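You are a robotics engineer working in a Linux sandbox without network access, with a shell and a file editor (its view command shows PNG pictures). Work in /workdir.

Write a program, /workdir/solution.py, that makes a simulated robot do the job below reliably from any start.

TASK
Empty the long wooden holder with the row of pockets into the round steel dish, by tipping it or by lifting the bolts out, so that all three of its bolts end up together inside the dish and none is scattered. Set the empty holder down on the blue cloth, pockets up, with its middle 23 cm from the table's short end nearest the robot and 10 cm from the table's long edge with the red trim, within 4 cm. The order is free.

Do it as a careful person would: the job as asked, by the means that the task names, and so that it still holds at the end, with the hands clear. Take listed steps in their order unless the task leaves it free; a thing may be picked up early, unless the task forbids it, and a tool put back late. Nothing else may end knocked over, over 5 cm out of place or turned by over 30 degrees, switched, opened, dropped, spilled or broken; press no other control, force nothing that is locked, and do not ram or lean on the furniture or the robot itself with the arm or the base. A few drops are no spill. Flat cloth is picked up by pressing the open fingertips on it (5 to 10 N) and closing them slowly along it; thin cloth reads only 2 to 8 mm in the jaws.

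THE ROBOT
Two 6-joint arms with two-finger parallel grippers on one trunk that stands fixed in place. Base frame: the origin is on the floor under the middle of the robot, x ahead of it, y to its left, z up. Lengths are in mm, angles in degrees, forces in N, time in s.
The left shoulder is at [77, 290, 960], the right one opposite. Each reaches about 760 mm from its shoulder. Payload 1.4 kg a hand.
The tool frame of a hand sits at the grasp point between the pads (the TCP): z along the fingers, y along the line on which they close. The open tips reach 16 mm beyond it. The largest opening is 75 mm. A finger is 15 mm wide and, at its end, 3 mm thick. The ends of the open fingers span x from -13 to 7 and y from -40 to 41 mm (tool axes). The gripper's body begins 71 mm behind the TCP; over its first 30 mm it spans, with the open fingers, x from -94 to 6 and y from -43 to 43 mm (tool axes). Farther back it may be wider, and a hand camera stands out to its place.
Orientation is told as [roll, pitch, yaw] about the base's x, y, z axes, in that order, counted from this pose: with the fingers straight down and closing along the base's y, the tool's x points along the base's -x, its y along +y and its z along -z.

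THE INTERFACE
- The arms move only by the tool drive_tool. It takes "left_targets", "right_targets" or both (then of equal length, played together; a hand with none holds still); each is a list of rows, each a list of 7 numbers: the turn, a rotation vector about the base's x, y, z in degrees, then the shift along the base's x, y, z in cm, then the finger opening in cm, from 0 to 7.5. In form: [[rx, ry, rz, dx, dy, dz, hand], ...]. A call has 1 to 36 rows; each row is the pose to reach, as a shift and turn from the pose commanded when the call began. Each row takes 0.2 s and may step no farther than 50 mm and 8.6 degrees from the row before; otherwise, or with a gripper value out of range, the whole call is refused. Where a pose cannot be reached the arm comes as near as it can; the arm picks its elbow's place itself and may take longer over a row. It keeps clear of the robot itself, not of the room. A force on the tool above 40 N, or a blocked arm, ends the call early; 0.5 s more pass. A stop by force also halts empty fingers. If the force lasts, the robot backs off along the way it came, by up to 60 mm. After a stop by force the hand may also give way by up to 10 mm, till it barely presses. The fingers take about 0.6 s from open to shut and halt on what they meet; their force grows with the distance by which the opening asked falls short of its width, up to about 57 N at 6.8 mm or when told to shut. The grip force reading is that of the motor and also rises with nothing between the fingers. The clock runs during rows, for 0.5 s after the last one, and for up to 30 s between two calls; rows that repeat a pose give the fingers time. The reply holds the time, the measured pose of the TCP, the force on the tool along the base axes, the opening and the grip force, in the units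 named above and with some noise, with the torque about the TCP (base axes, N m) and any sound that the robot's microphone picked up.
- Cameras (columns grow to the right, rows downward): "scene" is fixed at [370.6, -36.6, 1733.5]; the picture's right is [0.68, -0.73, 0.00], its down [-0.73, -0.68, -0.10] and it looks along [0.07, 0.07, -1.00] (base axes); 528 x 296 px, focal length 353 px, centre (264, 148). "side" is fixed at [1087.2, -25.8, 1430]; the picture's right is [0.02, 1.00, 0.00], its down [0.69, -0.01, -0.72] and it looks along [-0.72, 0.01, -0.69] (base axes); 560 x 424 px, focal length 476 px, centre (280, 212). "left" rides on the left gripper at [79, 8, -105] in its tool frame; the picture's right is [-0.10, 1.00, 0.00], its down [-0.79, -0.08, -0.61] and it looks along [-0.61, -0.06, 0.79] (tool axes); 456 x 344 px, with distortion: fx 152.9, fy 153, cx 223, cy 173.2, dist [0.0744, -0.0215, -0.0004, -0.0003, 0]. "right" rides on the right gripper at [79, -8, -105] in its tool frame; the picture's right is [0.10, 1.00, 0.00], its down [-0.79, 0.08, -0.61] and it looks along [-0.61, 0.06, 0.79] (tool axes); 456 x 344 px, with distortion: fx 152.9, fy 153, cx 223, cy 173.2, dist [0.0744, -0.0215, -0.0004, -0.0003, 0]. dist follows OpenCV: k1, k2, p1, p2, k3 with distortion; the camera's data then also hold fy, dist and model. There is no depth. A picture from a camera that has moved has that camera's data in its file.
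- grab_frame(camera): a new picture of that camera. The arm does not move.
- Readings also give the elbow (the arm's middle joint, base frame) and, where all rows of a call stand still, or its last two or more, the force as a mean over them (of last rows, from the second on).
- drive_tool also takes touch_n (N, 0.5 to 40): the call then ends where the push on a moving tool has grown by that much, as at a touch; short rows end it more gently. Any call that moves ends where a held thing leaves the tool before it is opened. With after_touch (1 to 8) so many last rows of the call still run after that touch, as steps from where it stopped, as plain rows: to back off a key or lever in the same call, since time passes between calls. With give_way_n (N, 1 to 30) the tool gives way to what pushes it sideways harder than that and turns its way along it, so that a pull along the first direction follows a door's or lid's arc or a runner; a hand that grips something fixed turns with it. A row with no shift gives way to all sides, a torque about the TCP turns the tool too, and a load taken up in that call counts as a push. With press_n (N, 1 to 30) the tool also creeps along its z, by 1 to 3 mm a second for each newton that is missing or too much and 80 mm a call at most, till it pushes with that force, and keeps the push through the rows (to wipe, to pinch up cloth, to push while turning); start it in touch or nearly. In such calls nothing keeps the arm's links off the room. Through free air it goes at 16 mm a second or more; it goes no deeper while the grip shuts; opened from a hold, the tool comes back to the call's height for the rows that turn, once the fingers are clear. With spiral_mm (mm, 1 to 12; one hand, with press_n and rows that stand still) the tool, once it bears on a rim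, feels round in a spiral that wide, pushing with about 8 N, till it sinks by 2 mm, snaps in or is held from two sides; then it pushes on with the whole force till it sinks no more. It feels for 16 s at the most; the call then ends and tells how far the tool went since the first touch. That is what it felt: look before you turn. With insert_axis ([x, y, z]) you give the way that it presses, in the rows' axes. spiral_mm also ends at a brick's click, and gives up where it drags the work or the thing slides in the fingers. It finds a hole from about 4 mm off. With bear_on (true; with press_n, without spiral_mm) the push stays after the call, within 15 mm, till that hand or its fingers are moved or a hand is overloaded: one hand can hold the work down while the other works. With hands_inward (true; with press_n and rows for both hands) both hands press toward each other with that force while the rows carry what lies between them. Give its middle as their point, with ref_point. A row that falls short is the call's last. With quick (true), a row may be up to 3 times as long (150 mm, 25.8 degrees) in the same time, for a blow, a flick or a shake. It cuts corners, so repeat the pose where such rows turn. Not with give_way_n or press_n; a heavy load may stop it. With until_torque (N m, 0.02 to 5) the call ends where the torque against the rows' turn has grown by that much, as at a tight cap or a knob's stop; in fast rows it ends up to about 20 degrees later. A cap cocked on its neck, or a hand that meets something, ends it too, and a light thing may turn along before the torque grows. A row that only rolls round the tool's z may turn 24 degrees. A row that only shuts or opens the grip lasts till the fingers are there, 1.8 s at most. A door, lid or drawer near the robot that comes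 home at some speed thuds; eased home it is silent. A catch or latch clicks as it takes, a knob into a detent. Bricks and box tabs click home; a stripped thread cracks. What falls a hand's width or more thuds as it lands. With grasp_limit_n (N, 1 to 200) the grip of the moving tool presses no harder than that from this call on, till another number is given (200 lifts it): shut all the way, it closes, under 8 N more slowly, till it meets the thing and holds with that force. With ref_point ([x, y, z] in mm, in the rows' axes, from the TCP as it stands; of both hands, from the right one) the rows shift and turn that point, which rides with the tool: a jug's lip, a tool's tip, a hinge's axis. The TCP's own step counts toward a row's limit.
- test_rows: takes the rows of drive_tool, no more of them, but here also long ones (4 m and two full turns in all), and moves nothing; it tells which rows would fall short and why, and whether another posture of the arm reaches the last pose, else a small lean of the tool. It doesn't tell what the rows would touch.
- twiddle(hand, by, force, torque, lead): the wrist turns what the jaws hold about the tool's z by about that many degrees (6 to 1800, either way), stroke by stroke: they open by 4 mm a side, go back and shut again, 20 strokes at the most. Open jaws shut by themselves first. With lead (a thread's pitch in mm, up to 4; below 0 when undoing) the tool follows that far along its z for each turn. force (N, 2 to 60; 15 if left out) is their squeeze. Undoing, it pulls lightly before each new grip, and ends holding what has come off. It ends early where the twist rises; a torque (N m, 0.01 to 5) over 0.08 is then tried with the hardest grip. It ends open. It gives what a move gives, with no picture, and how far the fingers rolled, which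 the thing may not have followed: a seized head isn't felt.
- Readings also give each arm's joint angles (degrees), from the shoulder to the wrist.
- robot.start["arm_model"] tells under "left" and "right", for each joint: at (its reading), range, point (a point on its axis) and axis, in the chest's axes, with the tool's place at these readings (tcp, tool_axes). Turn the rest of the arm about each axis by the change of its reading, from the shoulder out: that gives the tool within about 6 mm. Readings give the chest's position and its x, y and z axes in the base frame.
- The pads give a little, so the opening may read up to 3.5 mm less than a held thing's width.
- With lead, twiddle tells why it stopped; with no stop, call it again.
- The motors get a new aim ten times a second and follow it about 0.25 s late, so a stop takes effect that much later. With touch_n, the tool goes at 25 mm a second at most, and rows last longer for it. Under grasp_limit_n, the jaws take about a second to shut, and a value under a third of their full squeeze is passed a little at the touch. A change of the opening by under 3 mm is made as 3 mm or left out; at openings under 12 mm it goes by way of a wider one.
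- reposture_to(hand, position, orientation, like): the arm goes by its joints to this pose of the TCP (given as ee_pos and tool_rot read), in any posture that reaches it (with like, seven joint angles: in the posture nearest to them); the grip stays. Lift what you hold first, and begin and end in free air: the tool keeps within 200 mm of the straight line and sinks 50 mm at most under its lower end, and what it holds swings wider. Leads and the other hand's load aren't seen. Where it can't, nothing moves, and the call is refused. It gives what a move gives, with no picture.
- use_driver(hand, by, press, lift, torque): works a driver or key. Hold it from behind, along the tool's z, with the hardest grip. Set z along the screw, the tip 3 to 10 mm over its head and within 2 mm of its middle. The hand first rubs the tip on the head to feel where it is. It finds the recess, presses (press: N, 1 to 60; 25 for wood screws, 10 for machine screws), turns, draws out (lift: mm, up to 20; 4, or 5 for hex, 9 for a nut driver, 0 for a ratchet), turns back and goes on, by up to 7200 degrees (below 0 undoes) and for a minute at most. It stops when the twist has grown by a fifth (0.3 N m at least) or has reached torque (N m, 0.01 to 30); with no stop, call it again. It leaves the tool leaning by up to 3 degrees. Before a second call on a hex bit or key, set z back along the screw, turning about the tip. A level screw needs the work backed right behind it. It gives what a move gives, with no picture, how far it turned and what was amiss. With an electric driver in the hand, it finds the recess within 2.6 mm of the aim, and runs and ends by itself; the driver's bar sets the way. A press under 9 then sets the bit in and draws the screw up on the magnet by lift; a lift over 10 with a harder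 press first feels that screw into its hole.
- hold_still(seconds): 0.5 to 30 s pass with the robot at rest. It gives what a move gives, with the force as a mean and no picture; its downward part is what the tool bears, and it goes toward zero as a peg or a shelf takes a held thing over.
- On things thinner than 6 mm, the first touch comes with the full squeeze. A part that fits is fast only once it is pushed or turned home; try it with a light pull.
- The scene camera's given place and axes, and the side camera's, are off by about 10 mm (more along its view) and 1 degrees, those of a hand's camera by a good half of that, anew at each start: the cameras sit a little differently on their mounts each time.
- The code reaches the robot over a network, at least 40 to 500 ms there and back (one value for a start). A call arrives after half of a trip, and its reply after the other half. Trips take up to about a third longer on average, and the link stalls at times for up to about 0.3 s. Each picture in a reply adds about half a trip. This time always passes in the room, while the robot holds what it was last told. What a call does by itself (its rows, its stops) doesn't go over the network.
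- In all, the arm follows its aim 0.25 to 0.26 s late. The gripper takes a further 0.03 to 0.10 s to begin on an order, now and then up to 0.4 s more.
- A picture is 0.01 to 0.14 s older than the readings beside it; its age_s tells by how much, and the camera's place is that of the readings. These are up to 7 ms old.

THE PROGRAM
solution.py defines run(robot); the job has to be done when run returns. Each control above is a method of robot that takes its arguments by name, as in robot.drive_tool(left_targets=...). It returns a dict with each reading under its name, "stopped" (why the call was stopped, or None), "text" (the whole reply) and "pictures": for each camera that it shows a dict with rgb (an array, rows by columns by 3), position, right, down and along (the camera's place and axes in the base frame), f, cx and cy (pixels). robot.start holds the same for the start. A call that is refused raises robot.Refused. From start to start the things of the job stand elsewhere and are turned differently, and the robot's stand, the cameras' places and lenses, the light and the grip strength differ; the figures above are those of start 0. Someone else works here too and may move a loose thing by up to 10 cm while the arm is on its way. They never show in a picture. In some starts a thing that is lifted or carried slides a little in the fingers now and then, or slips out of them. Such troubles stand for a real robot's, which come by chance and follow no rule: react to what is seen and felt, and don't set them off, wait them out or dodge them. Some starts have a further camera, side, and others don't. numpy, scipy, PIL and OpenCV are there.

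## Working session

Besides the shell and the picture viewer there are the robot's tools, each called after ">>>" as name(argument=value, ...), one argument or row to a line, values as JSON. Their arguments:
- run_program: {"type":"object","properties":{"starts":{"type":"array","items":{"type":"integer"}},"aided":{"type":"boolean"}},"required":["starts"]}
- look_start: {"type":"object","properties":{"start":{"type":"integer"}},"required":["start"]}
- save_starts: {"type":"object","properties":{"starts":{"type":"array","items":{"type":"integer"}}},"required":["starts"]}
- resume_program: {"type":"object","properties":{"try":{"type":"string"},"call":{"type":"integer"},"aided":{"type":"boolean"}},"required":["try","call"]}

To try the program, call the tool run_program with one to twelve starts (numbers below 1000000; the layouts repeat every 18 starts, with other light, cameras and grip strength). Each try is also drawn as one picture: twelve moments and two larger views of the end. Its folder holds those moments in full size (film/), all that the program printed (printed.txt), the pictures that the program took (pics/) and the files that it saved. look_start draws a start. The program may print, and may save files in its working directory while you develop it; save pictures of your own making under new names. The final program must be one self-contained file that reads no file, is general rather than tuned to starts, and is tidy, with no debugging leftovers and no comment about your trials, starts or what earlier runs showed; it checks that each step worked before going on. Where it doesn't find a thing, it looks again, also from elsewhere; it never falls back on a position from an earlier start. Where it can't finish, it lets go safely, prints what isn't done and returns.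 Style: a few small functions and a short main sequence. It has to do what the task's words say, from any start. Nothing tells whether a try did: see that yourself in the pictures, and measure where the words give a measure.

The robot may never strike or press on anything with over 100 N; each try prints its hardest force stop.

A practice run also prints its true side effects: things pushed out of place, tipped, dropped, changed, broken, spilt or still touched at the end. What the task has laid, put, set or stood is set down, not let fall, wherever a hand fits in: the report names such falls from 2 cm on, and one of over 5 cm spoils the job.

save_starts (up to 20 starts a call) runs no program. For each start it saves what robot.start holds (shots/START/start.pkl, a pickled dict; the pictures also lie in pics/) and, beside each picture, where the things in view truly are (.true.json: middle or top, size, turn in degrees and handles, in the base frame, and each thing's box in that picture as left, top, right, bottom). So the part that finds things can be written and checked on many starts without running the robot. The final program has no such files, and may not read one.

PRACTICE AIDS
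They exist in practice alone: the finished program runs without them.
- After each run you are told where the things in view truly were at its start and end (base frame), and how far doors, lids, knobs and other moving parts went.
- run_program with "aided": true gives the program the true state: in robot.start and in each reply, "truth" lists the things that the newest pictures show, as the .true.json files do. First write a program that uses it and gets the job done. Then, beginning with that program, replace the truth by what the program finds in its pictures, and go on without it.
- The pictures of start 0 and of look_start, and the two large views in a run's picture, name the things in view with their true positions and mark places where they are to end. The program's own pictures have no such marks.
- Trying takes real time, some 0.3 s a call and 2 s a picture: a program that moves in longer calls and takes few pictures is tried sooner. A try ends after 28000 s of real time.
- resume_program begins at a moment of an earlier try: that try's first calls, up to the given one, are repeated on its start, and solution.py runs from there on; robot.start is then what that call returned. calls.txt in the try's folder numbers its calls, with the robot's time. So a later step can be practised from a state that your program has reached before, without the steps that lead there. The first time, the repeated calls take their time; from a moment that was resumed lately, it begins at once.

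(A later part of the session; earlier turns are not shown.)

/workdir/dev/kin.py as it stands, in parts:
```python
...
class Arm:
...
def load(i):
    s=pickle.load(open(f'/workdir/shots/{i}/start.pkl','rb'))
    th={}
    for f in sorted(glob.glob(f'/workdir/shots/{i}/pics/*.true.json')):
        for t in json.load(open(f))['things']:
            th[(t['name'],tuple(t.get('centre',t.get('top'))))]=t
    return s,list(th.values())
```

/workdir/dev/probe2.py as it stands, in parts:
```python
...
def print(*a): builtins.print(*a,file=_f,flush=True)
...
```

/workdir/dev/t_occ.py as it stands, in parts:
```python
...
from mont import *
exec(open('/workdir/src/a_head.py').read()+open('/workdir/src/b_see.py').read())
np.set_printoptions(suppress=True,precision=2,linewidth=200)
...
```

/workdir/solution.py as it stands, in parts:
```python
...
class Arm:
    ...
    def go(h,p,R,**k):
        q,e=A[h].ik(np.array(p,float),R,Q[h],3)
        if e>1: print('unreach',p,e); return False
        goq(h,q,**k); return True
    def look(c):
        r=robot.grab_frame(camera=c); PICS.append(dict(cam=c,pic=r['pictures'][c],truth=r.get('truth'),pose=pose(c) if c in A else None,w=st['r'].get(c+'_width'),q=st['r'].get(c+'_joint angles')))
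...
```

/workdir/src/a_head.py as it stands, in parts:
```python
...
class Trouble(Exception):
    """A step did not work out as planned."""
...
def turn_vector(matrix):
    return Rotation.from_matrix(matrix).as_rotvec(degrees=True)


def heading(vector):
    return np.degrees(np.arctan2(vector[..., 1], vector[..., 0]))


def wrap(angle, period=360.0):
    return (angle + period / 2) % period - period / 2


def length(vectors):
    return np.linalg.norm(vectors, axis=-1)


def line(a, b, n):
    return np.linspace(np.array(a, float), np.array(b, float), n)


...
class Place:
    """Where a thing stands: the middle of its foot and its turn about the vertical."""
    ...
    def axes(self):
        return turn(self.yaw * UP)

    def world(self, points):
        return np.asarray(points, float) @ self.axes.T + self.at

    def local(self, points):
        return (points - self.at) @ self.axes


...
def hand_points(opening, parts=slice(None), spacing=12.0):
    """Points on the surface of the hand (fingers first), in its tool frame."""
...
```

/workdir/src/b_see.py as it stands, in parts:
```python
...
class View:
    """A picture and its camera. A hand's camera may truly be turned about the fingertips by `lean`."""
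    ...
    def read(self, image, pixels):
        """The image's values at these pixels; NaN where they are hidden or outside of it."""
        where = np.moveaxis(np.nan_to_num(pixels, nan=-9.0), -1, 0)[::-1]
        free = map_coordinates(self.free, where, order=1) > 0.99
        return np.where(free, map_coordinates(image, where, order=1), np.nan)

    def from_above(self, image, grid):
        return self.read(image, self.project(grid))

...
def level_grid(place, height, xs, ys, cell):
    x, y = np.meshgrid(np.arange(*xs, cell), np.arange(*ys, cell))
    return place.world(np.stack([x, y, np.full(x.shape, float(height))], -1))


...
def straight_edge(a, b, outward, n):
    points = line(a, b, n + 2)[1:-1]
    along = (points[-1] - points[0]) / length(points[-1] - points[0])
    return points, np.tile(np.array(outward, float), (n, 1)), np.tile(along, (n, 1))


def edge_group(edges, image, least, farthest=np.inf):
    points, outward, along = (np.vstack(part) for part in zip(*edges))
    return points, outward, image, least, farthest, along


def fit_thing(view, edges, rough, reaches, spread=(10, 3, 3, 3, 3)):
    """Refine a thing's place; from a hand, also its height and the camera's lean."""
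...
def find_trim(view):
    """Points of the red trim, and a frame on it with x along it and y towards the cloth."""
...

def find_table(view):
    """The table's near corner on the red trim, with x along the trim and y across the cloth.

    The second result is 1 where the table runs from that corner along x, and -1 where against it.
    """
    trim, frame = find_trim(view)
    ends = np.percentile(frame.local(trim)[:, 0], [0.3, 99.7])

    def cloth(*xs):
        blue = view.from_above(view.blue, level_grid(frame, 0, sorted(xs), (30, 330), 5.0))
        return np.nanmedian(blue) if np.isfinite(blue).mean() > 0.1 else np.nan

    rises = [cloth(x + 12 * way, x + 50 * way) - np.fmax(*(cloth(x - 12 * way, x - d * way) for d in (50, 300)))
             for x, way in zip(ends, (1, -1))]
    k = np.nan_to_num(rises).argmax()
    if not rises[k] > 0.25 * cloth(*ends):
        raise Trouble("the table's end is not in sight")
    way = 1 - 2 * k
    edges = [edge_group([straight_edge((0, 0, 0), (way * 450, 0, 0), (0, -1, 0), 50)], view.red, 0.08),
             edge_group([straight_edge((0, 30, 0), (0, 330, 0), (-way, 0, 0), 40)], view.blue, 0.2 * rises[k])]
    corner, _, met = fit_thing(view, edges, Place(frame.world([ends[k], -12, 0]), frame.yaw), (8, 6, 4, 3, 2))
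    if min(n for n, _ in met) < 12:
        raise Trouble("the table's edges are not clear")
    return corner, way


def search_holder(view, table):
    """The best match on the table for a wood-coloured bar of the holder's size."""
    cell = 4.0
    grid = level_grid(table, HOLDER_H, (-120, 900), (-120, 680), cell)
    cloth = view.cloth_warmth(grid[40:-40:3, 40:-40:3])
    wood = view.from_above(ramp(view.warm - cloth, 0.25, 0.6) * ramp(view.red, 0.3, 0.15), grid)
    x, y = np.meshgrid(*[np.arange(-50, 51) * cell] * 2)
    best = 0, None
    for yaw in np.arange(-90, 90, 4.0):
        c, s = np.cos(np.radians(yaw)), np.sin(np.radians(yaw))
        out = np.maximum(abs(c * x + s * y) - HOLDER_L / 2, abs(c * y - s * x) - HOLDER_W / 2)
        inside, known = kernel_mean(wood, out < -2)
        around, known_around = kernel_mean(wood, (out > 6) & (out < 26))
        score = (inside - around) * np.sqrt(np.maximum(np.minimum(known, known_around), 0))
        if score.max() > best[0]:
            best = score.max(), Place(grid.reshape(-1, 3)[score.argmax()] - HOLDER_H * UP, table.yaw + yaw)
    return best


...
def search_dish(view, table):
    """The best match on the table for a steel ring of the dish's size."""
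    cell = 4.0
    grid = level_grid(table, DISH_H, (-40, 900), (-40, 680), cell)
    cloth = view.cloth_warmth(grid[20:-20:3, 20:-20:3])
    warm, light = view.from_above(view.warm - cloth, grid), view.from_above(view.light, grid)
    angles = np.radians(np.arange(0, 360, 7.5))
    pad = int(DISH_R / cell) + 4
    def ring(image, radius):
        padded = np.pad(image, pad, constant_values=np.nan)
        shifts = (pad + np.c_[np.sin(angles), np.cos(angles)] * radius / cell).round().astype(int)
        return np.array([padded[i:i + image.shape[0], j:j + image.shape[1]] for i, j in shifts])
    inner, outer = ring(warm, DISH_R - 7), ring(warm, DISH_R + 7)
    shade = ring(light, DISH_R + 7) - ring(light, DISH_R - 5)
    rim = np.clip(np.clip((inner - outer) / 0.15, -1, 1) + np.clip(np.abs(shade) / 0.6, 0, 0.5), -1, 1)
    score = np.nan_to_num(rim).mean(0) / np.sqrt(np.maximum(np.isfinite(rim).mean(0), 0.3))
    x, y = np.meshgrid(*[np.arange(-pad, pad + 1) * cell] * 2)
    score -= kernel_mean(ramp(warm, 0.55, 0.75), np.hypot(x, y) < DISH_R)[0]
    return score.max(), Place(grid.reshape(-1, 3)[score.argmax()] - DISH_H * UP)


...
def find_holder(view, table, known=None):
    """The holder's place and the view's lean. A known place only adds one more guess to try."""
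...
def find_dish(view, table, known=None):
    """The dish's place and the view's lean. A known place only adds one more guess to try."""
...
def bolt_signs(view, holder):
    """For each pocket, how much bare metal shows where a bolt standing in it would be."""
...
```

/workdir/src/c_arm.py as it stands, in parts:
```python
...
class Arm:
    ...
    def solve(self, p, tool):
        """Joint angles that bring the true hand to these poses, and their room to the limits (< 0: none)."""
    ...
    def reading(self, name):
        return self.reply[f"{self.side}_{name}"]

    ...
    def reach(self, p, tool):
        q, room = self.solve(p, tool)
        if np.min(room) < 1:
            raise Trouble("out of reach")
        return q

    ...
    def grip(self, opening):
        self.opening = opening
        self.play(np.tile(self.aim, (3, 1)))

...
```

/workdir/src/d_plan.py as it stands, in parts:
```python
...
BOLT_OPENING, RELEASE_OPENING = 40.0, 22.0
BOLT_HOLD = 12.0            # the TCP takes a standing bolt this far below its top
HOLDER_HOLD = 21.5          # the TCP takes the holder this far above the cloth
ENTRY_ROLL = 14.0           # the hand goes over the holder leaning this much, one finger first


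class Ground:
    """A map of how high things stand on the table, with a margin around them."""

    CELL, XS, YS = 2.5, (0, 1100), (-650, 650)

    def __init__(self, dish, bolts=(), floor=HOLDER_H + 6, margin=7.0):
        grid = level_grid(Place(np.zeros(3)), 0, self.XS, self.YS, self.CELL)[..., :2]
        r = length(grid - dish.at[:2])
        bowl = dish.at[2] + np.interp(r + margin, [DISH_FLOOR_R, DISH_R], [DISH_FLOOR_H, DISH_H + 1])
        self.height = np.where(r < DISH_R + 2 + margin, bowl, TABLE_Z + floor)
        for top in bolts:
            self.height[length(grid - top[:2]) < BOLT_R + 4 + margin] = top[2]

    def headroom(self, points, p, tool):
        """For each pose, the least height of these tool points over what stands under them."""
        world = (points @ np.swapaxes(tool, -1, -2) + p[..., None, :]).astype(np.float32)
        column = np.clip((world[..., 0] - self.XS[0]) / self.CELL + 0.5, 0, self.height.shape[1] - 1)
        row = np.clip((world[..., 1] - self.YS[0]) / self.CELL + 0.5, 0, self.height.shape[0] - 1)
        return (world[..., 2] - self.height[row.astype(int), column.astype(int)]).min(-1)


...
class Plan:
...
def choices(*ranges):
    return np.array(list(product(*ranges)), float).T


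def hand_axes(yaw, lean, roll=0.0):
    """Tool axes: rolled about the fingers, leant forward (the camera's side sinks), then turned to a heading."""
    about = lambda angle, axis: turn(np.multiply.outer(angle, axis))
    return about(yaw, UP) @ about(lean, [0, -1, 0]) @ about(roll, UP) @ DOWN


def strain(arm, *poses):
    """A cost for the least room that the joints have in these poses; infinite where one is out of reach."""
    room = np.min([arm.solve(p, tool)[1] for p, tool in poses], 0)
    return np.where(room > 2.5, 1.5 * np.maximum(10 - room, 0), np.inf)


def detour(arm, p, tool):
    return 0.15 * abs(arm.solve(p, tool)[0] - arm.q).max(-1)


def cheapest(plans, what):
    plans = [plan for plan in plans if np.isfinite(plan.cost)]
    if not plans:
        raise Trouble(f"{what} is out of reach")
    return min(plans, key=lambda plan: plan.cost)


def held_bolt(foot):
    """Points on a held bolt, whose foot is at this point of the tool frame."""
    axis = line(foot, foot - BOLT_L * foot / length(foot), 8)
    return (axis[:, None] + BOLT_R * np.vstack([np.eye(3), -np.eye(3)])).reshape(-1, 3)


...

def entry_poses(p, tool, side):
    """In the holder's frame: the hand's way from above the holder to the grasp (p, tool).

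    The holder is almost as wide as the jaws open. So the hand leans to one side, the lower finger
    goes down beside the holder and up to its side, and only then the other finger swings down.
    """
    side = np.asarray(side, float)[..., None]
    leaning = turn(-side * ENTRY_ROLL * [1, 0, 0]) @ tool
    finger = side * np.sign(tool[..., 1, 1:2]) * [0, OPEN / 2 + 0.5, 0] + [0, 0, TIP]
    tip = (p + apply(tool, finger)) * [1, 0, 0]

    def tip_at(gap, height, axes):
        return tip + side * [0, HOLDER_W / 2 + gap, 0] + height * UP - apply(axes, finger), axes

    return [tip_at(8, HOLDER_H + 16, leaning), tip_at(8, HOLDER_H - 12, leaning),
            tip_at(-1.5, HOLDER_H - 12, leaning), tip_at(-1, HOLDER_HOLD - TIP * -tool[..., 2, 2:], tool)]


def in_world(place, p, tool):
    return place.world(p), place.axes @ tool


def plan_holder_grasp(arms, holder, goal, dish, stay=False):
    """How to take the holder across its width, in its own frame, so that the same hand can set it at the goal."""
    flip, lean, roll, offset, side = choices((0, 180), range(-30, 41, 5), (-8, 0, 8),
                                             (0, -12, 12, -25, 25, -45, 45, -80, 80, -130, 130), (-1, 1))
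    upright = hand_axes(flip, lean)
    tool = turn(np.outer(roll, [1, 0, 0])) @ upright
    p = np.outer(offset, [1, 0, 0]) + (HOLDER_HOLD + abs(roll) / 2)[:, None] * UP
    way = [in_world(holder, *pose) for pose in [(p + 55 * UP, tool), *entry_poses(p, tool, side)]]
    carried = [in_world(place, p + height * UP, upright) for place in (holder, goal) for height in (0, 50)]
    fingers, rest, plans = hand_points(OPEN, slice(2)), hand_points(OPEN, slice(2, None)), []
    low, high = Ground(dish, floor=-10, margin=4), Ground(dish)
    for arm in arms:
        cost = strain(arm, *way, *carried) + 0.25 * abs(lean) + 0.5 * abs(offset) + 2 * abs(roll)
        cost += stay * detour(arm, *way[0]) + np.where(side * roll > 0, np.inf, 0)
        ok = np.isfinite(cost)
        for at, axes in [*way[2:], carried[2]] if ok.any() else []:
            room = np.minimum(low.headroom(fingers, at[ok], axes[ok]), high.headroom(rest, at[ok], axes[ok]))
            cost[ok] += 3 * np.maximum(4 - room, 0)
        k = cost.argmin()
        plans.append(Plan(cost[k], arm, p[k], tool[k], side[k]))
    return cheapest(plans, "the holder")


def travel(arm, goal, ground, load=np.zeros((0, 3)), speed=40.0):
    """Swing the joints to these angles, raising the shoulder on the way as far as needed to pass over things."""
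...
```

```bash
cd /workdir; cat > dev/base.py <<'E'
import sys,time,glob,os,pickle;sys.path.insert(0,'/workdir/dev')
from kin import load
exec(''.join(open(f).read() for f in sorted(glob.glob('/workdir/src/[a-e]*.py'))))
np.set_printoptions(suppress=True,precision=1,linewidth=200)
def truth(i):
    s,th=load(i);T={t['name']:t for t in th}
    class Rb: start=s
    arms=[Arm(Rb,h) for h in('left','right')]
    c=T['left end of the cloth'];tt=Place(np.array(c['top']),c['yaw']);goal=Place(tt.world([0,-110,0]),tt.yaw)
    b=T['pocket block'];h=Place(np.array(b['centre'])-12*UP,b['yaw']);d=Place(np.array(T['steel parts dish']['centre'])-21*UP)
    return s,arms,h,d,goal
E
python3 - <<'E'
exec(open('/workdir/dev/base.py').read())
s,arms,h,d,goal=truth(5);a=arms[0]
print(a.limits)
for z in (785,825,850,875,900):
    print('z',z)
    for r in range(450,801,25):
        p=np.array([a.points[0][0]+r,a.points[0][1],z])
        leans=np.arange(-40,91,2.)
        room=a.solve(np.tile(p,(len(leans),1)),hand_axes(0*leans,leans))[1]
        room2=a.solve(np.tile(p,(len(leans),1)),hand_axes(0*leans,leans,90+0*leans))[1]
        ok=leans[room>2.5]
        print(' ',r,(ok.min(),ok.max()) if len(ok) else None,end='')
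    print()
print(hand_axes(0.,30.))
E
```

```text
[[-148.  173.]
 [ -88.  118.]
 [   2.  175.]
 [ -88.   88.]
 [   2.  178.]
 [-118.  118.]]
z 785
  450 (np.float64(-8.0), np.float64(74.0))  475 (np.float64(-2.0), np.float64(76.0))  500 (np.float64(4.0), np.float64(80.0))  525 (np.float64(10.0), np.float64(82.0))  550 (np.float64(16.0), np.float64(86.0))  575 (np.float64(22.0), np.float64(88.0))  600 (np.float64(28.0), np.float64(90.0))  625 (np.float64(34.0), np.float64(90.0))  650 (np.float64(40.0), np.float64(90.0))  675 (np.float64(48.0), np.float64(90.0))  700 (np.float64(54.0), np.float64(90.0))  725 (np.float64(64.0), np.float64(90.0))  750 (np.float64(76.0), np.float64(90.0))  775 None  800 None
z 825
  450 (np.float64(-6.0), np.float64(78.0))  475 (np.float64(0.0), np.float64(80.0))  500 (np.float64(6.0), np.float64(82.0))  525 (np.float64(12.0), np.float64(86.0))  550 (np.float64(18.0), np.float64(88.0))  575 (np.float64(24.0), np.float64(90.0))  600 (np.float64(30.0), np.float64(90.0))  625 (np.float64(36.0), np.float64(90.0))  650 (np.float64(42.0), np.float64(90.0))  675 (np.float64(48.0), np.float64(90.0))  700 (np.float64(56.0), np.float64(90.0))  725 (np.float64(64.0), np.float64(90.0))  750 (np.float64(74.0), np.float64(90.0))  775 None  800 None
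z 850
  450 (np.float64(-4.0), np.float64(80.0))  475 (np.float64(2.0), np.float64(84.0))  500 (np.float64(8.0), np.float64(86.0))  525 (np.float64(14.0), np.float64(88.0))  550 (np.float64(20.0), np.float64(90.0))  575 (np.float64(26.0), np.float64(90.0))  600 (np.float64(30.0), np.float64(90.0))  625 (np.float64(36.0), np.float64(90.0))  650 (np.float64(42.0), np.float64(90.0))  675 (np.float64(48.0), np.float64(90.0))  700 (np.float64(56.0), np.float64(90.0))  725 (np.float64(64.0), np.float64(90.0))  750 (np.float64(74.0), np.float64(90.0))  775 None  800 None
z 875
  450 (np.float64(-2.0), np.float64(84.0))  475 (np.float64(4.0), np.float64(86.0))  500 (np.float64(10.0), np.float64(88.0))  525 (np.float64(16.0), np.float64(90.0))  550 (np.float64(22.0), np.float64(90.0))  575 (np.float64(26.0), np.float64(90.0))  600 (np.float64(32.0), np.float64(90.0))  625 (np.float64(38.0), np.float64(90.0))  650 (np.float64(44.0), np.float64(90.0))  675 (np.float64(50.0), np.float64(90.0))  700 (np.float64(56.0), np.float64(90.0))  725 (np.float64(64.0), np.float64(90.0))  750 (np.float64(74.0), np.float64(90.0))  775 None  800 None
z 900
  450 (np.float64(2.0), np.float64(86.0))  475 (np.float64(6.0), np.float64(88.0))  500 (np.float64(12.0), np.float64(90.0))  525 (np.float64(18.0), np.float64(90.0))  550 (np.float64(24.0), np.float64(90.0))  575 (np.float64(28.0), np.float64(90.0))  600 (np.float64(34.0), np.float64(90.0))  625 (np.float64(40.0), np.float64(90.0))  650 (np.float64(46.0), np.float64(90.0))  675 (np.float64(52.0), np.float64(90.0))  700 (np.float64(58.0), np.float64(90.0))  725 (np.float64(66.0), np.float64(90.0))  750 (np.float64(76.0), np.float64(90.0))  775 None  800 None
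[[-0.9  0.   0.5]
 [ 0.   1.   0. ]
 [-0.5  0.  -0.9]]
```

```bash
cd /workdir; python3 - <<'E'
import sys;sys.path.insert(0,'dev')
from kin import load
import numpy as np
for i in range(38):
    s,th=load(i)
    print(i,[t['tilt'] for t in th if 'bolt' in t['name']],list(s['pictures']),end=' | ')
print()
print(sorted({t['name'] for i in range(38) for t in load(i)[1]}))
for t in load(13)[1]:print(t)
E
ls runs/005_start13 runs/005_start13/pics | head -30; head -c 1500 runs/005_start13/calls.txt
```

```text
0 [0, 0, 0] ['scene', 'right', 'left', 'side'] | 1 [0, 0, 0] ['scene', 'right', 'left', 'side'] | 2 [0, 0, 0] ['scene', 'right', 'left', 'side'] | 3 [0, 0, 0] ['scene', 'right', 'left', 'side'] | 4 [0, 0, 0] ['scene', 'right', 'left', 'side'] | 5 [0, 0, 0] ['scene', 'right', 'left', 'side'] | 6 [0, 0, 0] ['scene', 'right', 'left', 'side'] | 7 [0, 0, 0] ['scene', 'right', 'left', 'side'] | 8 [0, 0, 0] ['scene', 'right', 'left', 'side'] | 9 [0, 0, 0] ['scene', 'right', 'left', 'side'] | 10 [0, 0, 0] ['scene', 'right', 'left', 'side'] | 11 [0, 0, 0] ['scene', 'right', 'left', 'side'] | 12 [0, 0, 0] ['scene', 'right', 'left', 'side'] | 13 [0, 0, 0] ['scene', 'right', 'left', 'side'] | 14 [0, 0, 0] ['scene', 'right', 'left', 'side'] | 15 [0, 0, 0] ['scene', 'right', 'left', 'side'] | 16 [0, 0, 0] ['scene', 'right', 'left', 'side'] | 17 [0, 0, 0] ['scene', 'right', 'left', 'side'] | 18 [0, 0, 0] ['scene', 'right', 'left', 'side'] | 19 [0, 0, 0] ['scene', 'right', 'left', 'side'] | 20 [0, 0, 0] ['scene', 'right', 'left', 'side'] | 21 [0, 0, 0] ['scene', 'right', 'left', 'side'] | 22 [0, 0, 0] ['scene', 'right', 'left', 'side'] | 23 [0, 0, 0] ['scene', 'right', 'left', 'side'] | 24 [0, 0, 0] ['scene', 'right', 'left', 'side'] | 25 [0, 0, 0] ['scene', 'right', 'left', 'side']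 | 26 [0, 0, 0] ['scene', 'right', 'left', 'side'] | 27 [0, 0, 0] ['scene', 'right', 'left', 'side'] | 28 [0, 0, 0] ['scene', 'right', 'left', 'side'] | 29 [0, 0, 0] ['scene', 'right', 'left', 'side'] | 30 [0, 0, 0] ['scene', 'right', 'left', 'side'] | 31 [0, 0, 0] ['scene', 'right', 'left', 'side'] | 32 [0, 0, 0] ['scene', 'right', 'left', 'side'] | 33 [0, 0, 0] ['scene', 'right', 'left', 'side'] | 34 [0, 0, 0] ['scene', 'right', 'left', 'side'] | 35 [0, 0, 0] ['scene', 'right', 'left', 'side'] | 36 [0, 0, 0] ['scene', 'right', 'left', 'side'] | 37 [0, 0, 0] ['scene', 'right', 'left', 'side'] | 
['black-headed key', 'cone bolt', 'digital scale', 'digital scale tare button', 'expansion sleeve', 'flat washer', 'key bunch', 'left end of the cloth', 'pocket block', 'sleeved bolt', 'steel key', 'steel parts dish']
{'name': 'cone bolt', 'centre': [544.0, -21.0, 804.0], 'size': [12.0, 12.0, 65.0], 'yaw': -45.0, 'tilt': 0, 'foot_top_z': [772.0, 837.0], 'box': [300, 221, 306, 246]}
{'name': 'steel parts dish', 'centre': [724.0, -17.0, 781.0], 'size': [150.0, 146.0, 42.0], 'yaw': -45.0, 'tilt': 0, 'foot_top_z': [760.0, 802.0], 'box': [230, 281, 327, 369]}
{'name': 'cone bolt', 'centre': [579.0, -56.0, 804.0], 'size': [12.0, 12.0, 65.0], 'yaw': -25.0, 'tilt': 0, 'foot_top_z': [772.0, 837.0], 'box': [277, 231, 282, 256]}
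{'name': 'sleeved bolt', 'centre': [614.0, -91.0, 804.0], 'size': [12.0, 12.0, 65.0], 'yaw': -5.0, 'tilt': 0, 'foot_top_z': [772.0, 837.0], 'box': [251, 242, 257, 267]}
{'name': 'pocket block', 'centre': [632.0, -109.0, 772.0], 'size': [320.0, 70.0, 24.0], 'yaw': -45.0, 'tilt': 0, 'foot_top_z': [760.0, 784.0], 'box': [147, 223, 329, 331]}
{'name': 'left end of the cloth', 'top': [516.0, -21.0, 760.0], 'size': [320.0, 260.0], 'yaw': -45.0}
runs/005_start13:
calls.txt
film
film.png
log.pkl
log.txt
pics
printed.txt
solution.py

runs/005_start13/pics:
000_left.json
000_left.png
000_right.json
000_right.png
000_scene.json
000_scene.png
000_side.json
000_side.png
004_scene.json
004_scene.png
008_left.json
008_left.png
014_left.json
014_left.png
020_left.json
020_left.png
022_left.json
022_left.png
024_left.json
1 4.2 s drive_tool
2 8.1 s drive_tool
3 8.3 s grab_frame
4 13.2 s drive_tool
5 17.1 s drive_tool
6 17.2 s grab_frame
7 18.6 s drive_tool
8 19.9 s drive_tool
9 21.0 s drive_tool
10 22.1 s drive_tool
11 22.3 s grab_frame
12 23.5 s drive_tool
13 24.8 s drive_tool
14 26.1 s drive_tool
15 27.4 s drive_tool
16 27.6 s grab_frame
17 29.3 s drive_tool
18 29.6 s grab_frame
19 31.4 s drive_tool
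20 31.5 s grab_frame
21 33.3 s drive_tool
22 33.5 s grab_frame
23 36.5 s drive_tool
24 40.8 s drive_tool
25 43.3 s drive_tool
26 43.5 s grab_frame
27 43.8 s grab_frame
28 45.4 s drive_tool
29 45.6 s grab_frame
30 48.5 s drive_tool
31 53.5 s drive_tool
32 57.6 s drive_tool
33 60.1 s drive_tool
34 66.2 s drive_tool
35 68.7 s drive_tool
36 68.9 s grab_frame
37 69.1 s grab_frame
38 70.5 s drive_tool
39 70.7 s grab_frame
40 73.5 s drive_tool
41 78.5 s drive_tool
42 81.9 s drive_tool
```

```bash
cd /workdir; python3 - <<'E'
import re
p='src/d_plan.py';s=open(p).read()
a=s.index('class Ground:');b=s.index('    def headroom')
s=s[:a]+'''class Ground:
    """A map of how high things stand on the table, with a margin around them."""

    CELL, XS, YS = 2.5, (0, 1100), (-650, 650)

    def __init__(self, dish=None, bolts=(), floor=HOLDER_H + 6, margin=7.0):
        grid = level_grid(Place(np.zeros(3)), 0, self.XS, self.YS, self.CELL)[..., :2]
        self.height = np.full(grid.shape[:2], TABLE_Z + floor)
        if dish:
            r = length(grid - dish.at[:2])
            bowl = dish.at[2] + np.interp(r + margin, [DISH_FLOOR_R, DISH_R], [DISH_FLOOR_H, DISH_H + 1])
            self.height = np.where(r < DISH_R + 2 + margin, bowl, self.height)
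        for top in bolts:
            self.height[length(grid - top[:2]) < BOLT_R + 4 + margin] = top[2]

'''+s[b:]
a=s.index('def held_bolt');b=s.index('def entry_poses')
s=s[:a]+'''def bolt_points(ends):
    """Points on the surface of the bolt with these two ends."""
    return (line(*ends, 8)[:, None] + BOLT_R * np.vstack([np.eye(3), -np.eye(3)])).reshape(-1, 3)


def over_dish(p, tool, ends, dish):
    """The point above p at which the hand and the bolt in it are well over the dish's rim."""
    lowest = np.minimum((tool[..., 2, :] @ ends.T).min(-1) - BOLT_R, -TIP)
    return p * [1, 1, 0] + np.multiply.outer(np.maximum(dish.at[2] + DISH_H + 16 - lowest, p[..., 2] + 30), UP)


def plan_release(arm, ends, dish, ground, stay=False):
    """Where to let go of a bolt (its ends in the tool frame) so that it lands well inside the dish, from low down."""
    outward = Place(dish.at, heading(dish.at - arm.points[0]))
    rolls = (-108, -95, -80, -55, -25, 0, 25, 55, 80, 95, 108)
    yaw, lean, roll, ahead, across = choices((-15, 0, 15), range(15, 76, 5), rolls, (-24, -12, 0, 12), (-14, 0, 14))
    tool = hand_axes(outward.yaw + yaw, lean, roll)
    centre, half = tool @ ends.mean(0), tool @ (ends[1] - ends[0]) / 2
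    half *= np.where(half[:, 2:] > 0, -1, 1)
    flat = half * [1, 1, 0] / np.maximum(length(half[:, :2]), 1e-6)[:, None]
    rest = outward.world(np.c_[ahead, across, np.full(len(ahead), DISH_FLOOR_H + BOLT_R)])
    p = rest + flat * (BOLT_L / 2 - 3) + 4 * UP - half - centre
    ok = np.isfinite(strain(arm, (p + 15 * UP, tool)))
    if not ok.any():
        return Plan(np.inf, arm, p[0], tool[0])
    p, tool, centre, rest, ahead, across = (a[ok] for a in (p, tool, centre, rest, ahead, across))
    p[:, 2] += np.maximum(5 - ground.headroom(hand_points(RELEASE_OPENING), p, tool), 0)
    fall = (p + centre - rest)[:, 2]
    cost = fall + 0.25 * abs(ahead) + 0.15 * abs(across) + np.where(fall < 42, 0, np.inf)
    cost += strain(arm, (p, tool), (over_dish(p, tool, ends, dish), tool)) + stay * detour(arm, p, tool)
    k = cost.argmin()
    return Plan(cost[k], arm, p[k], tool[k])


def plan_bolt_grasp(arms, ends, dish, ground, stay=False):
    """How to take the standing bolt with these ends (top first), so that the same hand can lay it in the dish."""
    plans, yaw = [], np.arange(0, 360, 10.0)
    for arm, lean in product(arms, (-15.0, 0.0, 10.0, 20.0, 30.0, 38.0, 46.0)):
        tool = hand_axes(yaw, lean)
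        p = ends[0] - BOLT_HOLD * UP + 3 * tool[..., 0]
        cost = strain(arm, (p, tool), (p + HOVER * UP, tool)) + 0.1 * abs(lean)
        cost += 2 * np.maximum(12 - ground.headroom(hand_points(BOLT_OPENING), p, tool), 0) ** 1.5
        if np.isfinite(cost).any():
            release = plan_release(arm, (ends - p[0]) @ tool[0], dish, ground)
            swing = abs(arm.solve(p, tool)[0] - arm.solve(release.p, release.tool)[0]).max(1)
            cost += release.cost + 0.03 * swing + stay * detour(arm, p, tool)
            plans.append(Plan(cost.min(), arm, p[cost.argmin()], tool[cost.argmin()]))
    return cheapest(plans, "a bolt or the dish")


'''+s[b:]
s=s.replace('''ENTRY_ROLL = 14.0           # the hand goes over the holder leaning this much, one finger first
''','''ENTRY_ROLL = 14.0           # the hand goes over the holder leaning this much, one finger first
HOVER, CARRY = 50.0, 18.0   # the hand looks from this far above a grasp, and lifts the holder this much
''')
s=s.replace("(0, -12, 12, -25, 25, -45, 45, -80, 80, -130, 130)","(0, -12, 12, -25, 25, -45, 45, -75, 75, -105, 105, -135, 135)")
s=s.replace("[(p + 55 * UP, tool), *entry","[(p + HOVER * UP, tool), *entry").replace("for height in (0, 50)]","for height in (0, CARRY)]")
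s=s.replace("tip_at(-1.5, HOLDER_H - 12, leaning), tip_at(-1, HOLDER_HOLD","tip_at(-2.5, HOLDER_H - 12, leaning), tip_at(-2, HOLDER_HOLD")
open(p,'w').write(s)

p='src/b_see.py';s=open(p).read()
a=s.index('def find_table');b=s.index('def search_holder')
s=s[:a]+'''def find_table(view):
    """The middle of the table's near part, with x along the trim, and the holder's goal on it."""
    trim, frame = find_trim(view)
    ends = np.percentile(frame.local(trim)[:, 0], [0.3, 99.7])

    def cloth(*xs):
        blue = view.from_above(view.blue, level_grid(frame, 0, sorted(xs), (30, 330), 5.0))
        return np.nanmedian(blue) if np.isfinite(blue).mean() > 0.1 else np.nan

    x, way = min(zip(ends, (1, -1)), key=lambda end: length(frame.world([end[0], 0, 0])[:2]))
    rise = cloth(x + 12 * way, x + 50 * way) - np.fmax(*(cloth(x - 12 * way, x - d * way) for d in (50, 300)))
    if not rise > 0.25 * cloth(*ends):
        raise Trouble("the table's end is not in sight")
    edges = [edge_group([straight_edge((0, 0, 0), (way * 450, 0, 0), (0, -1, 0), 50)], view.red, 0.08),
             edge_group([straight_edge((0, 30, 0), (0, 330, 0), (-way, 0, 0), 40)], view.blue, 0.2 * rise)]
    corner, _, met = fit_thing(view, edges, Place(frame.world([x, -12, 0]), frame.yaw), (8, 6, 4, 3, 2))
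    if min(n for n, _ in met) < 12:
        raise Trouble("the table's edges are not clear")
    return (Place(corner.world([way * along, across, 0]), corner.yaw)
            for along, across in ((390, 280), (GOAL_FROM_END, GOAL_FROM_TRIM)))


'''+s[b:]
s=s.replace("level_grid(table, HOLDER_H, (-120, 900), (-120, 680), cell)","level_grid(table, HOLDER_H, (-510, 510), (-400, 400), cell)")
s=s.replace("level_grid(table, DISH_H, (-40, 900), (-40, 680), cell)","level_grid(table, DISH_H, (-450, 450), (-340, 400), cell)")
open(p,'w').write(s)
E
cat > src/e_job.py <<'E'
# ---------------------------------------------------------------- the job

class Job:
    """What is known of the things on the table, in the frame in which the hands find them."""

    def __init__(self, robot):
        self.robot, self.arms = robot, [Arm(robot, side) for side in ("left", "right")]
        self.holder = self.dish = None
        self.offsets = {}           # for each camera, by how much the hands find things elsewhere than it does
        self.full, self.emptied = [], []
        self.delivered = 0

    def bolt(self, pocket):
        return self.holder.world([[pocket, 0, BOLT_TOP], [pocket, 0, BOLT_TOP - BOLT_L]])

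    def ground(self, but=None):
        if self.holder is None:
            return Ground(floor=100)
        return Ground(self.dish, [self.bolt(pocket)[0] for pocket in self.full if pocket != but])

    def park(self):
        for arm in self.arms:
            if abs(arm.aim - arm.PARKED).max() > 2:
                travel(arm, arm.PARKED, self.ground())

    def overviews(self):
        """Pictures of the table: from the fixed cameras with the arms out of the way, then from each hand."""
        self.park()
        for camera in ("scene", "scene", "side"):
            if camera in self.robot.start["pictures"]:
                yield camera, View(self.robot.grab_frame(camera=camera)["pictures"][camera])
        for arm in self.arms:
            travel(arm, arm.home, self.ground())
            view = arm.look()
            self.park()
            yield arm.side, view

    def survey(self):
        """Find the goal, the holder and the dish in one picture, and the pockets that still hold a bolt."""
        for camera, view in self.overviews():
            try:
                self.table, goal = find_table(view)
                self.seen = {"goal": goal, "dish": find_dish(view, self.table)[0],
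                             "holder": find_holder(view, self.table, self.holder)[0]}
            except Trouble:
                continue
            self.camera = camera
            self.holder, self.dish = self.as_hands_find("holder"), self.as_hands_find("dish")
            likely = POCKETS[np.argsort(-bolt_signs(view, self.seen["holder"]))]
            self.full = [pocket for pocket in likely if pocket not in self.emptied][:BOLTS - self.delivered]
            return
        raise Trouble("the table's corner, the holder and the dish are not all in sight")

    def as_hands_find(self, name):
        offsets = self.offsets.get(self.camera, [np.zeros(3)])
        return Place(self.seen[name].at + np.median(offsets, 0) * [1, 1, 0], self.seen[name].yaw)

    def measure(self, arm, name):
        """Find the holder or the dish with this hand's camera. Returns how far it was from where it was believed."""
        before = getattr(self, name)
        place, arm.lean = {"holder": find_holder, "dish": find_dish}[name](arm.look(), self.table, before)
        setattr(self, name, place)
        if length(place.at - self.seen[name].at) < 45:
            self.offsets.setdefault(self.camera, []).append(place.at - self.seen[name].at)
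        return max(length(place.at - before.at), (name == "holder") * 2 * abs(place.yaw - before.yaw))

    def home_in(self, name, plan_for, hover_of, load=np.zeros((0, 3))):
        """Bring a hand over a thing, and follow it there till the hand's camera finds it where it is expected."""
        plan = plan_for(self.arms, False)
        for _ in range(5):
            travel(plan.arm, plan.arm.reach(*hover_of(plan)), self.ground(), load)
            moved = self.measure(plan.arm, name)
            before, plan = plan, plan_for([plan.arm], True)
            if moved < 12 and length(turn_vector(plan.tool @ before.tool.T)) < 12:
                return plan
        raise Trouble(f"the {name} is not found at a steady place")


def holds(arm, width):
    return abs(arm.reading("width") - width) < 5 and arm.reading("grip_force") > 8


def take_bolt(job, pocket):
    """Lift the bolt out of this pocket. Returns the arm and the bolt's ends in its tool frame."""
    def plan_for(arms, stay):
        for arm in arms:
            arm.opening = OPEN
        return plan_bolt_grasp(arms, job.bolt(pocket), job.dish, job.ground(but=pocket), stay)

    plan = job.home_in("holder", plan_for, lambda plan: (plan.p + HOVER * UP, plan.tool))
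    arm, grasp = plan.arm, job.holder.local(plan.p)
    arm.opening = BOLT_OPENING
    arm.go(plan.p + 0.7 * HOVER * UP, plan.tool)
    arm.go(plan.p, plan.tool)
    if job.measure(arm, "holder") > 14:
        raise Trouble("the holder has moved")
    arm.go(job.holder.world(grasp), plan.tool, within=2.5)
    arm.grip(0)
    p, tool = arm.pose
    if not holds(arm, 2 * BOLT_R):
        job.emptied += [pocket] * (arm.reading("width") < 4)
        raise Trouble("no bolt came between the fingers")
    ends = (job.bolt(pocket) - p) @ tool * [1, 0, 1]
    arm.go(p + 30 * UP, tool, speed=6)
    job.full.remove(pocket)
    return arm, ends


def lay_in_dish(job, arm, ends):
    def plan_for(_, stay):
        return cheapest([plan_release(arm, ends, job.dish, job.ground(), stay)], "the dish")

    def hover_of(plan):
        return over_dish(plan.p, plan.tool, ends, job.dish), plan.tool

    plan = job.home_in("dish", plan_for, hover_of, bolt_points(ends))
    arm.go(*hover_of(plan))
    if not holds(arm, 2 * BOLT_R):
        raise Trouble("the bolt has slipped out of the fingers")
    arm.go(plan.p, plan.tool, speed=8)
    arm.grip(RELEASE_OPENING)
    job.delivered += 1
    arm.go(plan.p + 8 * UP - 12 * plan.tool[:, 2], plan.tool, speed=6)
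    arm.go(*hover_of(plan))


def move_bolt(job):
    pocket = min(job.full, key=lambda pocket: length(job.bolt(pocket)[0] - job.holder.world([0, 0, 0])) * -1)
    arm, ends = take_bolt(job, pocket)
    lay_in_dish(job, arm, ends)
    job.emptied.append(pocket)


def move_holder(job):
    """Take the holder across its width, carry it low over the cloth and set it down at the goal."""
    def goal():
        place = job.as_hands_find("goal")
        return Place(place.at, job.holder.yaw + wrap(place.yaw - job.holder.yaw, 180))

    def plan_for(arms, stay):
        for arm in arms:
            arm.opening = OPEN
        return plan_holder_grasp(arms, job.holder, goal(), job.dish, stay)

    plan = job.home_in("holder", plan_for, lambda plan: in_world(job.holder, plan.p + HOVER * UP, plan.tool))
    arm, (above, *inwards) = plan.arm, entry_poses(plan.p, plan.tool, plan.side)
    arm.go(*in_world(job.holder, *above))
    if job.measure(arm, "holder") > 10:
        raise Trouble("the holder has moved")
    for pose in inwards:
        arm.go(*in_world(job.holder, *pose), speed=6, within=3)
    arm.grip(HOLDER_W - 11)
    if not holds(arm, HOLDER_W - 1):
        raise Trouble("the holder did not come between the fingers")
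    job.measure(arm, "holder")
    p, tool = arm.pose
    p, tool = job.holder.local(p), job.holder.axes.T @ tool
    for place, height, speed in ((job.holder, CARRY, 5), (goal(), CARRY, 10), (goal(), -3, 4)):
        arm.go(*in_world(place, p + height * UP, tool), speed=speed)
    arm.grip(OPEN)
    arm.go(*in_world(goal(), p + HOVER * UP, tool), speed=8)


def let_go(job):
    """Open the hands where they are, lowest first, and raise them clear of the things."""
    for arm in job.arms:
        if abs(arm.aim - arm.PARKED).max() > 2:
            arm.grip(max(arm.opening + 15, BOLT_OPENING) if arm.opening < 50 else OPEN)


def run(robot):
    job = Job(robot)
    for _ in range(12):
        try:
            job.survey()
            if job.full:
                move_bolt(job)
            elif length((job.seen["holder"].at - job.seen["goal"].at)[:2]) > 18:
                move_holder(job)
            else:
                print("done")
                return
        except Trouble as trouble:
            print(trouble)
            let_go(job)
    print("not done")
E
cat > dev/z_dev.py <<'E'


# ================= development logging (not part of the final program)
import pickle as _pk, time as _tm, traceback as _tb
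np.set_printoptions(suppress=True, precision=1, linewidth=220)
_f = open("log.txt", "w"); _LOG = []; _T = {}; _now = [0.0]
def _log(*a): print(f"{_now[0]:6.1f}", *a, file=_f, flush=True)
class _Robot:
    def __init__(s, r):
        s.r, s.start, s.Refused, s.n = r, r.start, r.Refused, 0
        s.note(r.start)
    def note(s, rep):
        for t in rep.get("truth") or []: _T[t["name"]] = t
    def __getattr__(s, name):
        def call(**k):
            rep = getattr(s.r, name)(**k); s.n += 1; s.note(rep)
            _now[0] = rep.get("t", _now[0])
            if name == "grab_frame":
                _LOG.append(dict(n=s.n, cam=k["camera"], pic=rep["pictures"][k["camera"]], truth=rep.get("truth"), reply={a.side: {x: y for x, y in a.reply.items() if x not in ("pictures", "arm_model", "truth")} for a in _job[0].arms}))
            else:
                h = "left" if "left_targets" in k or k.get("hand") == "left" else "right"
                snd = [l for l in rep["text"].split("\n") if "sound" in l.lower() or "heard" in l.lower()]
                _log(f"   #{s.n} {h[0]} n={len(k.get(h+'_targets', []))}", np.array(rep[h + "_ee_pos"]), "w", rep[h + "_width"], rep[h + "_grip_force"], "F", np.array(rep[h + "_contact_force"]), rep["stopped"] or "", *snd)
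                if rep["stopped"]: _log(rep["text"])
            return rep
        return call
_job = []
def _wrap(owner, name, show):
    f = owner[name] if isinstance(owner, dict) else getattr(owner, name)
    def g(*a, **k):
        t0 = _tm.process_time()
        try: r = f(*a, **k)
        except Trouble as e:
            _log(name, "TROUBLE", e); raise
        s = show(r, *a, **k)
        if s is not None: _log(name, s, f"({_tm.process_time()-t0:.1f}s)")
        return r
    if isinstance(owner, dict): owner[name] = g
    else: setattr(owner, name, g)
def _err(pl, name):
    t = _T.get({"holder": "pocket block", "dish": "steel parts dish"}[name])
    return "" if t is None else f" err {pl.at - np.array(t['centre']) + [0, 0, t['size'][2] / 2]}" + (f" {wrap(pl.yaw - t['yaw'], 180):.1f}" if name == "holder" else "")
_wrap(Job, "__init__", lambda r, j, *a: _job.append(j))
_wrap(Job, "survey", lambda r, j: f"{j.camera} holder {j.seen['holder'].at[:2]} {j.seen['holder'].yaw:.1f} dish {j.seen['dish'].at[:2]} goal {j.seen['goal'].at[:2]} {j.seen['goal'].yaw:.1f} full {[int(p) for p in j.full]}")
_wrap(Job, "measure", lambda r, j, arm, name: f"{name} moved {r:.1f} at {getattr(j, name).at} {getattr(j, name).yaw:.1f} lean {arm.lean} shift {np.median(arm.camera_shifts, 0) if arm.camera_shifts else None}" + _err(getattr(j, name), name))
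_wrap(Arm, "go", lambda r, arm, p, tool, **k: f"to {p} miss {arm.pose[0] - p} {turn_vector(arm.pose[1] @ tool.T)}")
for _n in ("plan_bolt_grasp", "plan_holder_grasp"):
    _wrap(globals(), _n, lambda r, *a, **k: f"{r.arm.side} cost {r.cost:.1f} p {r.p} z {r.tool[:, 2] * 57.3} y {heading(r.tool[:, 1]):.0f} side {r.side}")
for _n in ("find_table", "find_holder", "find_dish", "travel"):
    _wrap(globals(), _n, lambda r, *a, **k: None)
_wrap(globals(), "bolt_signs", lambda r, *a: f"{r * 100}")
_run = run
def run(robot):
    try: _run(_Robot(robot))
    except Exception: _log(_tb.format_exc()); print(_tb.format_exc()[-400:])
    finally: _pk.dump(_LOG, open("log.pkl", "wb"))
E
cat > dev/build.sh <<'E'
#!/bin/bash
cd /workdir
cat src/*.py > solution.py
[ "$1" = final ] || cat dev/z_dev.py >> solution.py
python3 -m pyflakes solution.py 2>/dev/null; python3 -m py_compile solution.py && wc -l solution.py
E
chmod +x dev/build.sh; dev/build.sh
cat > dev/t_plan.py <<'E'
exec(open('/workdir/dev/base.py').read())
np.set_printoptions(precision=0)
for i in range(18):
    s,arms,h,d,goal=truth(i)
    tops=h.world([[x,0,BOLT_TOP] for x in POCKETS[:3]]);o=[];t0=time.time()
    for k in (0,2):
        g=Ground(d,tops[k+1:]);e=np.array([tops[k],tops[k]-65*UP])
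        try:
            pl=plan_bolt_grasp(arms,e,d,g);ends=(e-pl.p)@pl.tool
            r=plan_release(pl.arm,ends,d,g)
            o.append(f"{pl.arm.side[0]} c{pl.cost:.0f} a{np.degrees(np.arcsin(pl.tool[2,0]))*-1:.0f} y{wrap(heading(-pl.tool[:,0])-h.yaw):.0f} z{r.p[2]:.0f} mid{(r.p+r.tool@ends.mean(0))[2]-768:.0f}")
        except Trouble as e:o.append(str(e))
    t1=time.time()
    try:
        pl=plan_holder_grasp(arms,h,goal,d);o.append(f"H {pl.arm.side[0]} c{pl.cost:.0f} {pl.p} z{pl.tool[:,2]*57} side{pl.side:.0f} q{pl.arm.solve(*in_world(h,pl.p,pl.tool))[0][2:]}")
    except Trouble as e:o.append(str(e))
    print(i,' | '.join(o),'%.1f %.1f'%(t1-t0,time.time()-t1))
E
python3 dev/t_plan.py
```

```text
989 solution.py
0 l c25 a-15 y-86 z799 mid22 | l c26 a-15 y-106 z799 mid22 | H r c0 [ 0.  0. 22.] z[  0.   0. -57.] side-1 q[  58.   61.   90. -100.] 3.7 0.1
1 l c26 a-15 y-86 z799 mid22 | r c25 a-15 y-16 z801 mid23 | H r c0 [ 0.  0. 22.] z[  0.   0. -57.] side-1 q[56. 62. 90. 82.] 3.5 0.2
2 l c28 a10 y72 z805 mid25 | r c26 a-15 y22 z799 mid22 | H r c0 [ 0.  0. 22.] z[  0.   0. -57.] side-1 q[ 62.  59.  90. -54.] 3.5 0.1
3 r c30 a-15 y176 z805 mid25 | r c31 a38 y96 z804 mid24 | H r c30 [-25.   0.  22.] z[ 33.   0. -47.] side-1 q[ 39.  50. 120.  55.] 1.2 0.1
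4 l c26 a-0 y-1 z806 mid25 | r c26 a-15 y19 z799 mid22 | H r c0 [ 0.  0. 22.] z[  0.   0. -57.] side-1 q[ 61.  60.  90. -50.] 3.5 0.2
5 l c26 a-15 y-95 z801 mid23 | l c29 a46 y-25 z802 mid23 | H l c28 [-25.   0.  22.] z[ 33.   0. -47.] side-1 q[ 46.  31.  80. -14.] 1.5 0.1
6 l c33 a-0 y-96 z809 mid30 | l c35 a38 y64 z807 mid29 | H l c9 [ 0.  0. 22.] z[ 33.   0. -47.] side-1 q[ 71.  18.  82. -11.] 1.4 0.1
7 l c27 a-0 y125 z806 mid25 | l c28 a38 y-45 z803 mid23 | H l c9 [ 0.  0. 22.] z[ 33.   0. -47.] side-1 q[ 71.  18.  83. -11.] 1.9 0.1
8 r c30 a-0 y174 z804 mid25 | r c33 a30 y4 z806 mid25 | H r c8 [ 0.  0. 22.] z[ 28.   0. -49.] side-1 q[ 48.  47. 114.  52.] 1.5 0.1
9 r c28 a38 y75 z803 mid23 | r c28 a38 y65 z803 mid23 | H l c9 [ 0.  0. 22.] z[ 33.   0. -47.] side-1 q[ 57.  33.  67. -38.] 1.8 0.2
10 l c26 a-15 y-107 z799 mid22 | r c26 a-15 y-57 z798 mid20 | H r c6 [ 0.  0. 22.] z[ 24.   0. -52.] side-1 q[ 54.  50. 111.  56.] 2.8 0.1
11 l c27 a-0 y-67 z806 mid25 | l c28 a38 y83 z803 mid23 | H l c8 [ 0.  0. 22.] z[ 28.   0. -49.] side-1 q[ 54.  36.  74. -29.] 2.1 0.1
12 l c25 a-15 y-91 z799 mid22 | l c26 a-15 y-101 z799 mid22 | H l c5 [ 0.  0. 22.] z[ 19.   0. -54.] side-1 q[61. 40. 88. -5.] 3.0 0.1
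13 r c35 a30 y95 z809 mid30 | r c35 a38 y35 z808 mid29 | H l c61 [-105.    0.   22.] z[ 33.   0. -47.] side-1 q[ 56.  26.  83. -10.] 0.9 0.1
14 l c26 a-0 y-95 z806 mid25 | l c26 a-15 y-95 z798 mid20 | H l c5 [ 0.  0. 22.] z[ 19.   0. -54.] side-1 q[ 61.  40.  86. -12.] 2.4 0.1
15 r c28 a38 y17 z803 mid23 | r c28 a38 y17 z803 mid23 | H r c6 [ 0.  0. 22.] z[ 24.  -0. -52.] side-1 q[  46.   56.  114. -105.] 1.5 0.1
16 l c26 a-15 y-89 z799 mid22 | l c26 a-15 y-89 z799 mid22 | H r c0 [ 0.  0. 22.] z[  0.   0. -57.] side-1 q[63. 59. 90. 87.] 3.4 0.1
17 l c25 a-15 y-82 z799 mid22 | l c26 a-15 y-102 z799 mid22 | H l c6 [ 0.  0. 22.] z[ 24.   0. -52.] side-1 q[ 60.  35.  84. -13.] 2.3 0.1
```

>>> run_program(
  starts=[0,3],
  aided=true,
)

```text
start 0: the program ran to its end; ended at 325 s after 123 calls; force stops 0; side effects: none; picture: runs/007_start0/film.png
truly, at the start (base frame, mm): cone bolt middle [400.0, 47.0, 804.0], turned -44.0 degrees; steel parts dish middle [635.0, 72.0, 781.0], turned -45.0 degrees; cone bolt middle [436.0, 12.0, 804.0], turned -24.0 degrees; sleeved bolt middle [473.0, -22.0, 804.0], turned -4.0 degrees; pocket block middle [491.0, -39.0, 772.0], turned -44.0 degrees; left end of the cloth top [552.0, -56.0, 760.0], turned -45.0 degrees; digital scale tare button middle [655.0, 185.0, 779.0], slid to -0.0 (shut 0.0, open 2.0)
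truly, at the end (base frame, mm): cone bolt middle [401.0, 46.0, 804.0], turned -53.0 degrees; steel parts dish middle [635.0, 72.0, 781.0], turned -45.0 degrees; cone bolt middle [437.0, 11.0, 804.0], turned -24.0 degrees; sleeved bolt middle [474.0, -23.0, 804.0], turned -4.0 degrees; pocket block middle [492.0, -41.0, 772.0], turned -44.0 degrees; left end of the cloth top [552.0, -56.0, 760.0], turned -45.0 degrees; digital scale tare button middle [655.0, 185.0, 779.0], slid to -0.0 (shut 0.0, open 2.0); digital scale middle [677.0, 285.0, 769.0], turned -45.0 degrees
truly, parts that move: digital scale tare button slides from 0 (shut) to 2 (open) mm: -0 at the start, -0 to -0 on the way, -0 at the end
the holder is not in sight
no bolt came between the fingers
no bolt came between the fingers
no bolt came between the fingers
no bolt came between the fingers
no bolt came between the fingers
no bolt came between the fingers
no bolt came between the fingers
no bolt came between the fingers
no bolt came between the fingers
no bolt came between the fingers
no bolt came between the fingers
not done

start 3: the program ran to its end; ended at 305 s after 127 calls; force stops 0; side effects: none; picture: runs/007_start3/film.png
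truly, at the start (base frame, mm): cone bolt middle [523.0, -53.0, 804.0], turned -36.0 degrees; steel parts dish middle [714.0, -7.0, 781.0], turned -45.0 degrees; cone bolt middle [564.0, -82.0, 804.0], turned -16.0 degrees; sleeved bolt middle [605.0, -111.0, 804.0], turned 4.0 degrees; pocket block middle [625.0, -126.0, 772.0], turned -36.0 degrees; left end of the cloth top [516.0, -21.0, 760.0], turned -45.0 degrees
truly, at the end (base frame, mm): cone bolt middle [524.0, -53.0, 804.0], turned -33.0 degrees; steel parts dish middle [714.0, -7.0, 781.0], turned -45.0 degrees; cone bolt middle [564.0, -82.0, 804.0], turned -16.0 degrees; sleeved bolt middle [605.0, -111.0, 804.0], turned 4.0 degrees; pocket block middle [625.0, -125.0, 772.0], turned -36.0 degrees; left end of the cloth top [516.0, -21.0, 760.0], turned -45.0 degrees; digital scale tare button middle [735.0, 105.0, 779.0], slid to -0.0 (shut 0.0, open 2.0); black-headed key middle [719.0, -307.0, 763.0], turned to 0.0 degrees (shut 0.0, open 50.0); key bunch middle [683.0, -347.0, 767.0], turned -45.0 degrees; expansion sleeve middle [859.0, -124.0, 766.0], turned 63.0 degrees; steel key middle [721.0, -335.0, 766.0], turned to -0.0 degrees (shut 0.0, open 50.0); expansion sleeve middle [870.0, -102.0, 777.0], turned -20.0 degrees; digital scale middle [757.0, 205.0, 769.0], turned -45.0 degrees; expansion sleeve middle [879.0, -79.0, 766.0], turned -65.0 degrees; expansion sleeve middle [882.0, -71.0, 779.0], turned 93.0 degrees; expansion sleeve middle [884.0, -106.0, 788.0], turned 61.0 degrees
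truly, parts that move: digital scale tare button slides from 0 (shut) to 2 (open) mm: -0 at the start, -0 to -0 on the way, -0 at the end; black-headed key turns from 0 (shut) to 50 (open) degrees: 0 at the start, 0 to 0 on the way, 0 at the end; steel key turns from 0 (shut) to 50 (open) degrees: -0 at the start, -0 to -0 on the way, -0 at the end
no bolt came between the fingers
no bolt came between the fingers
no bolt came between the fingers
no bolt came between the fingers
no bolt came between the fingers
no bolt came between the fingers
no bolt came between the fingers
no bolt came between the fingers
no bolt came between the fingers
no bolt came between the fingers
no bolt came between the fingers
no bolt came between the fingers
not done
```

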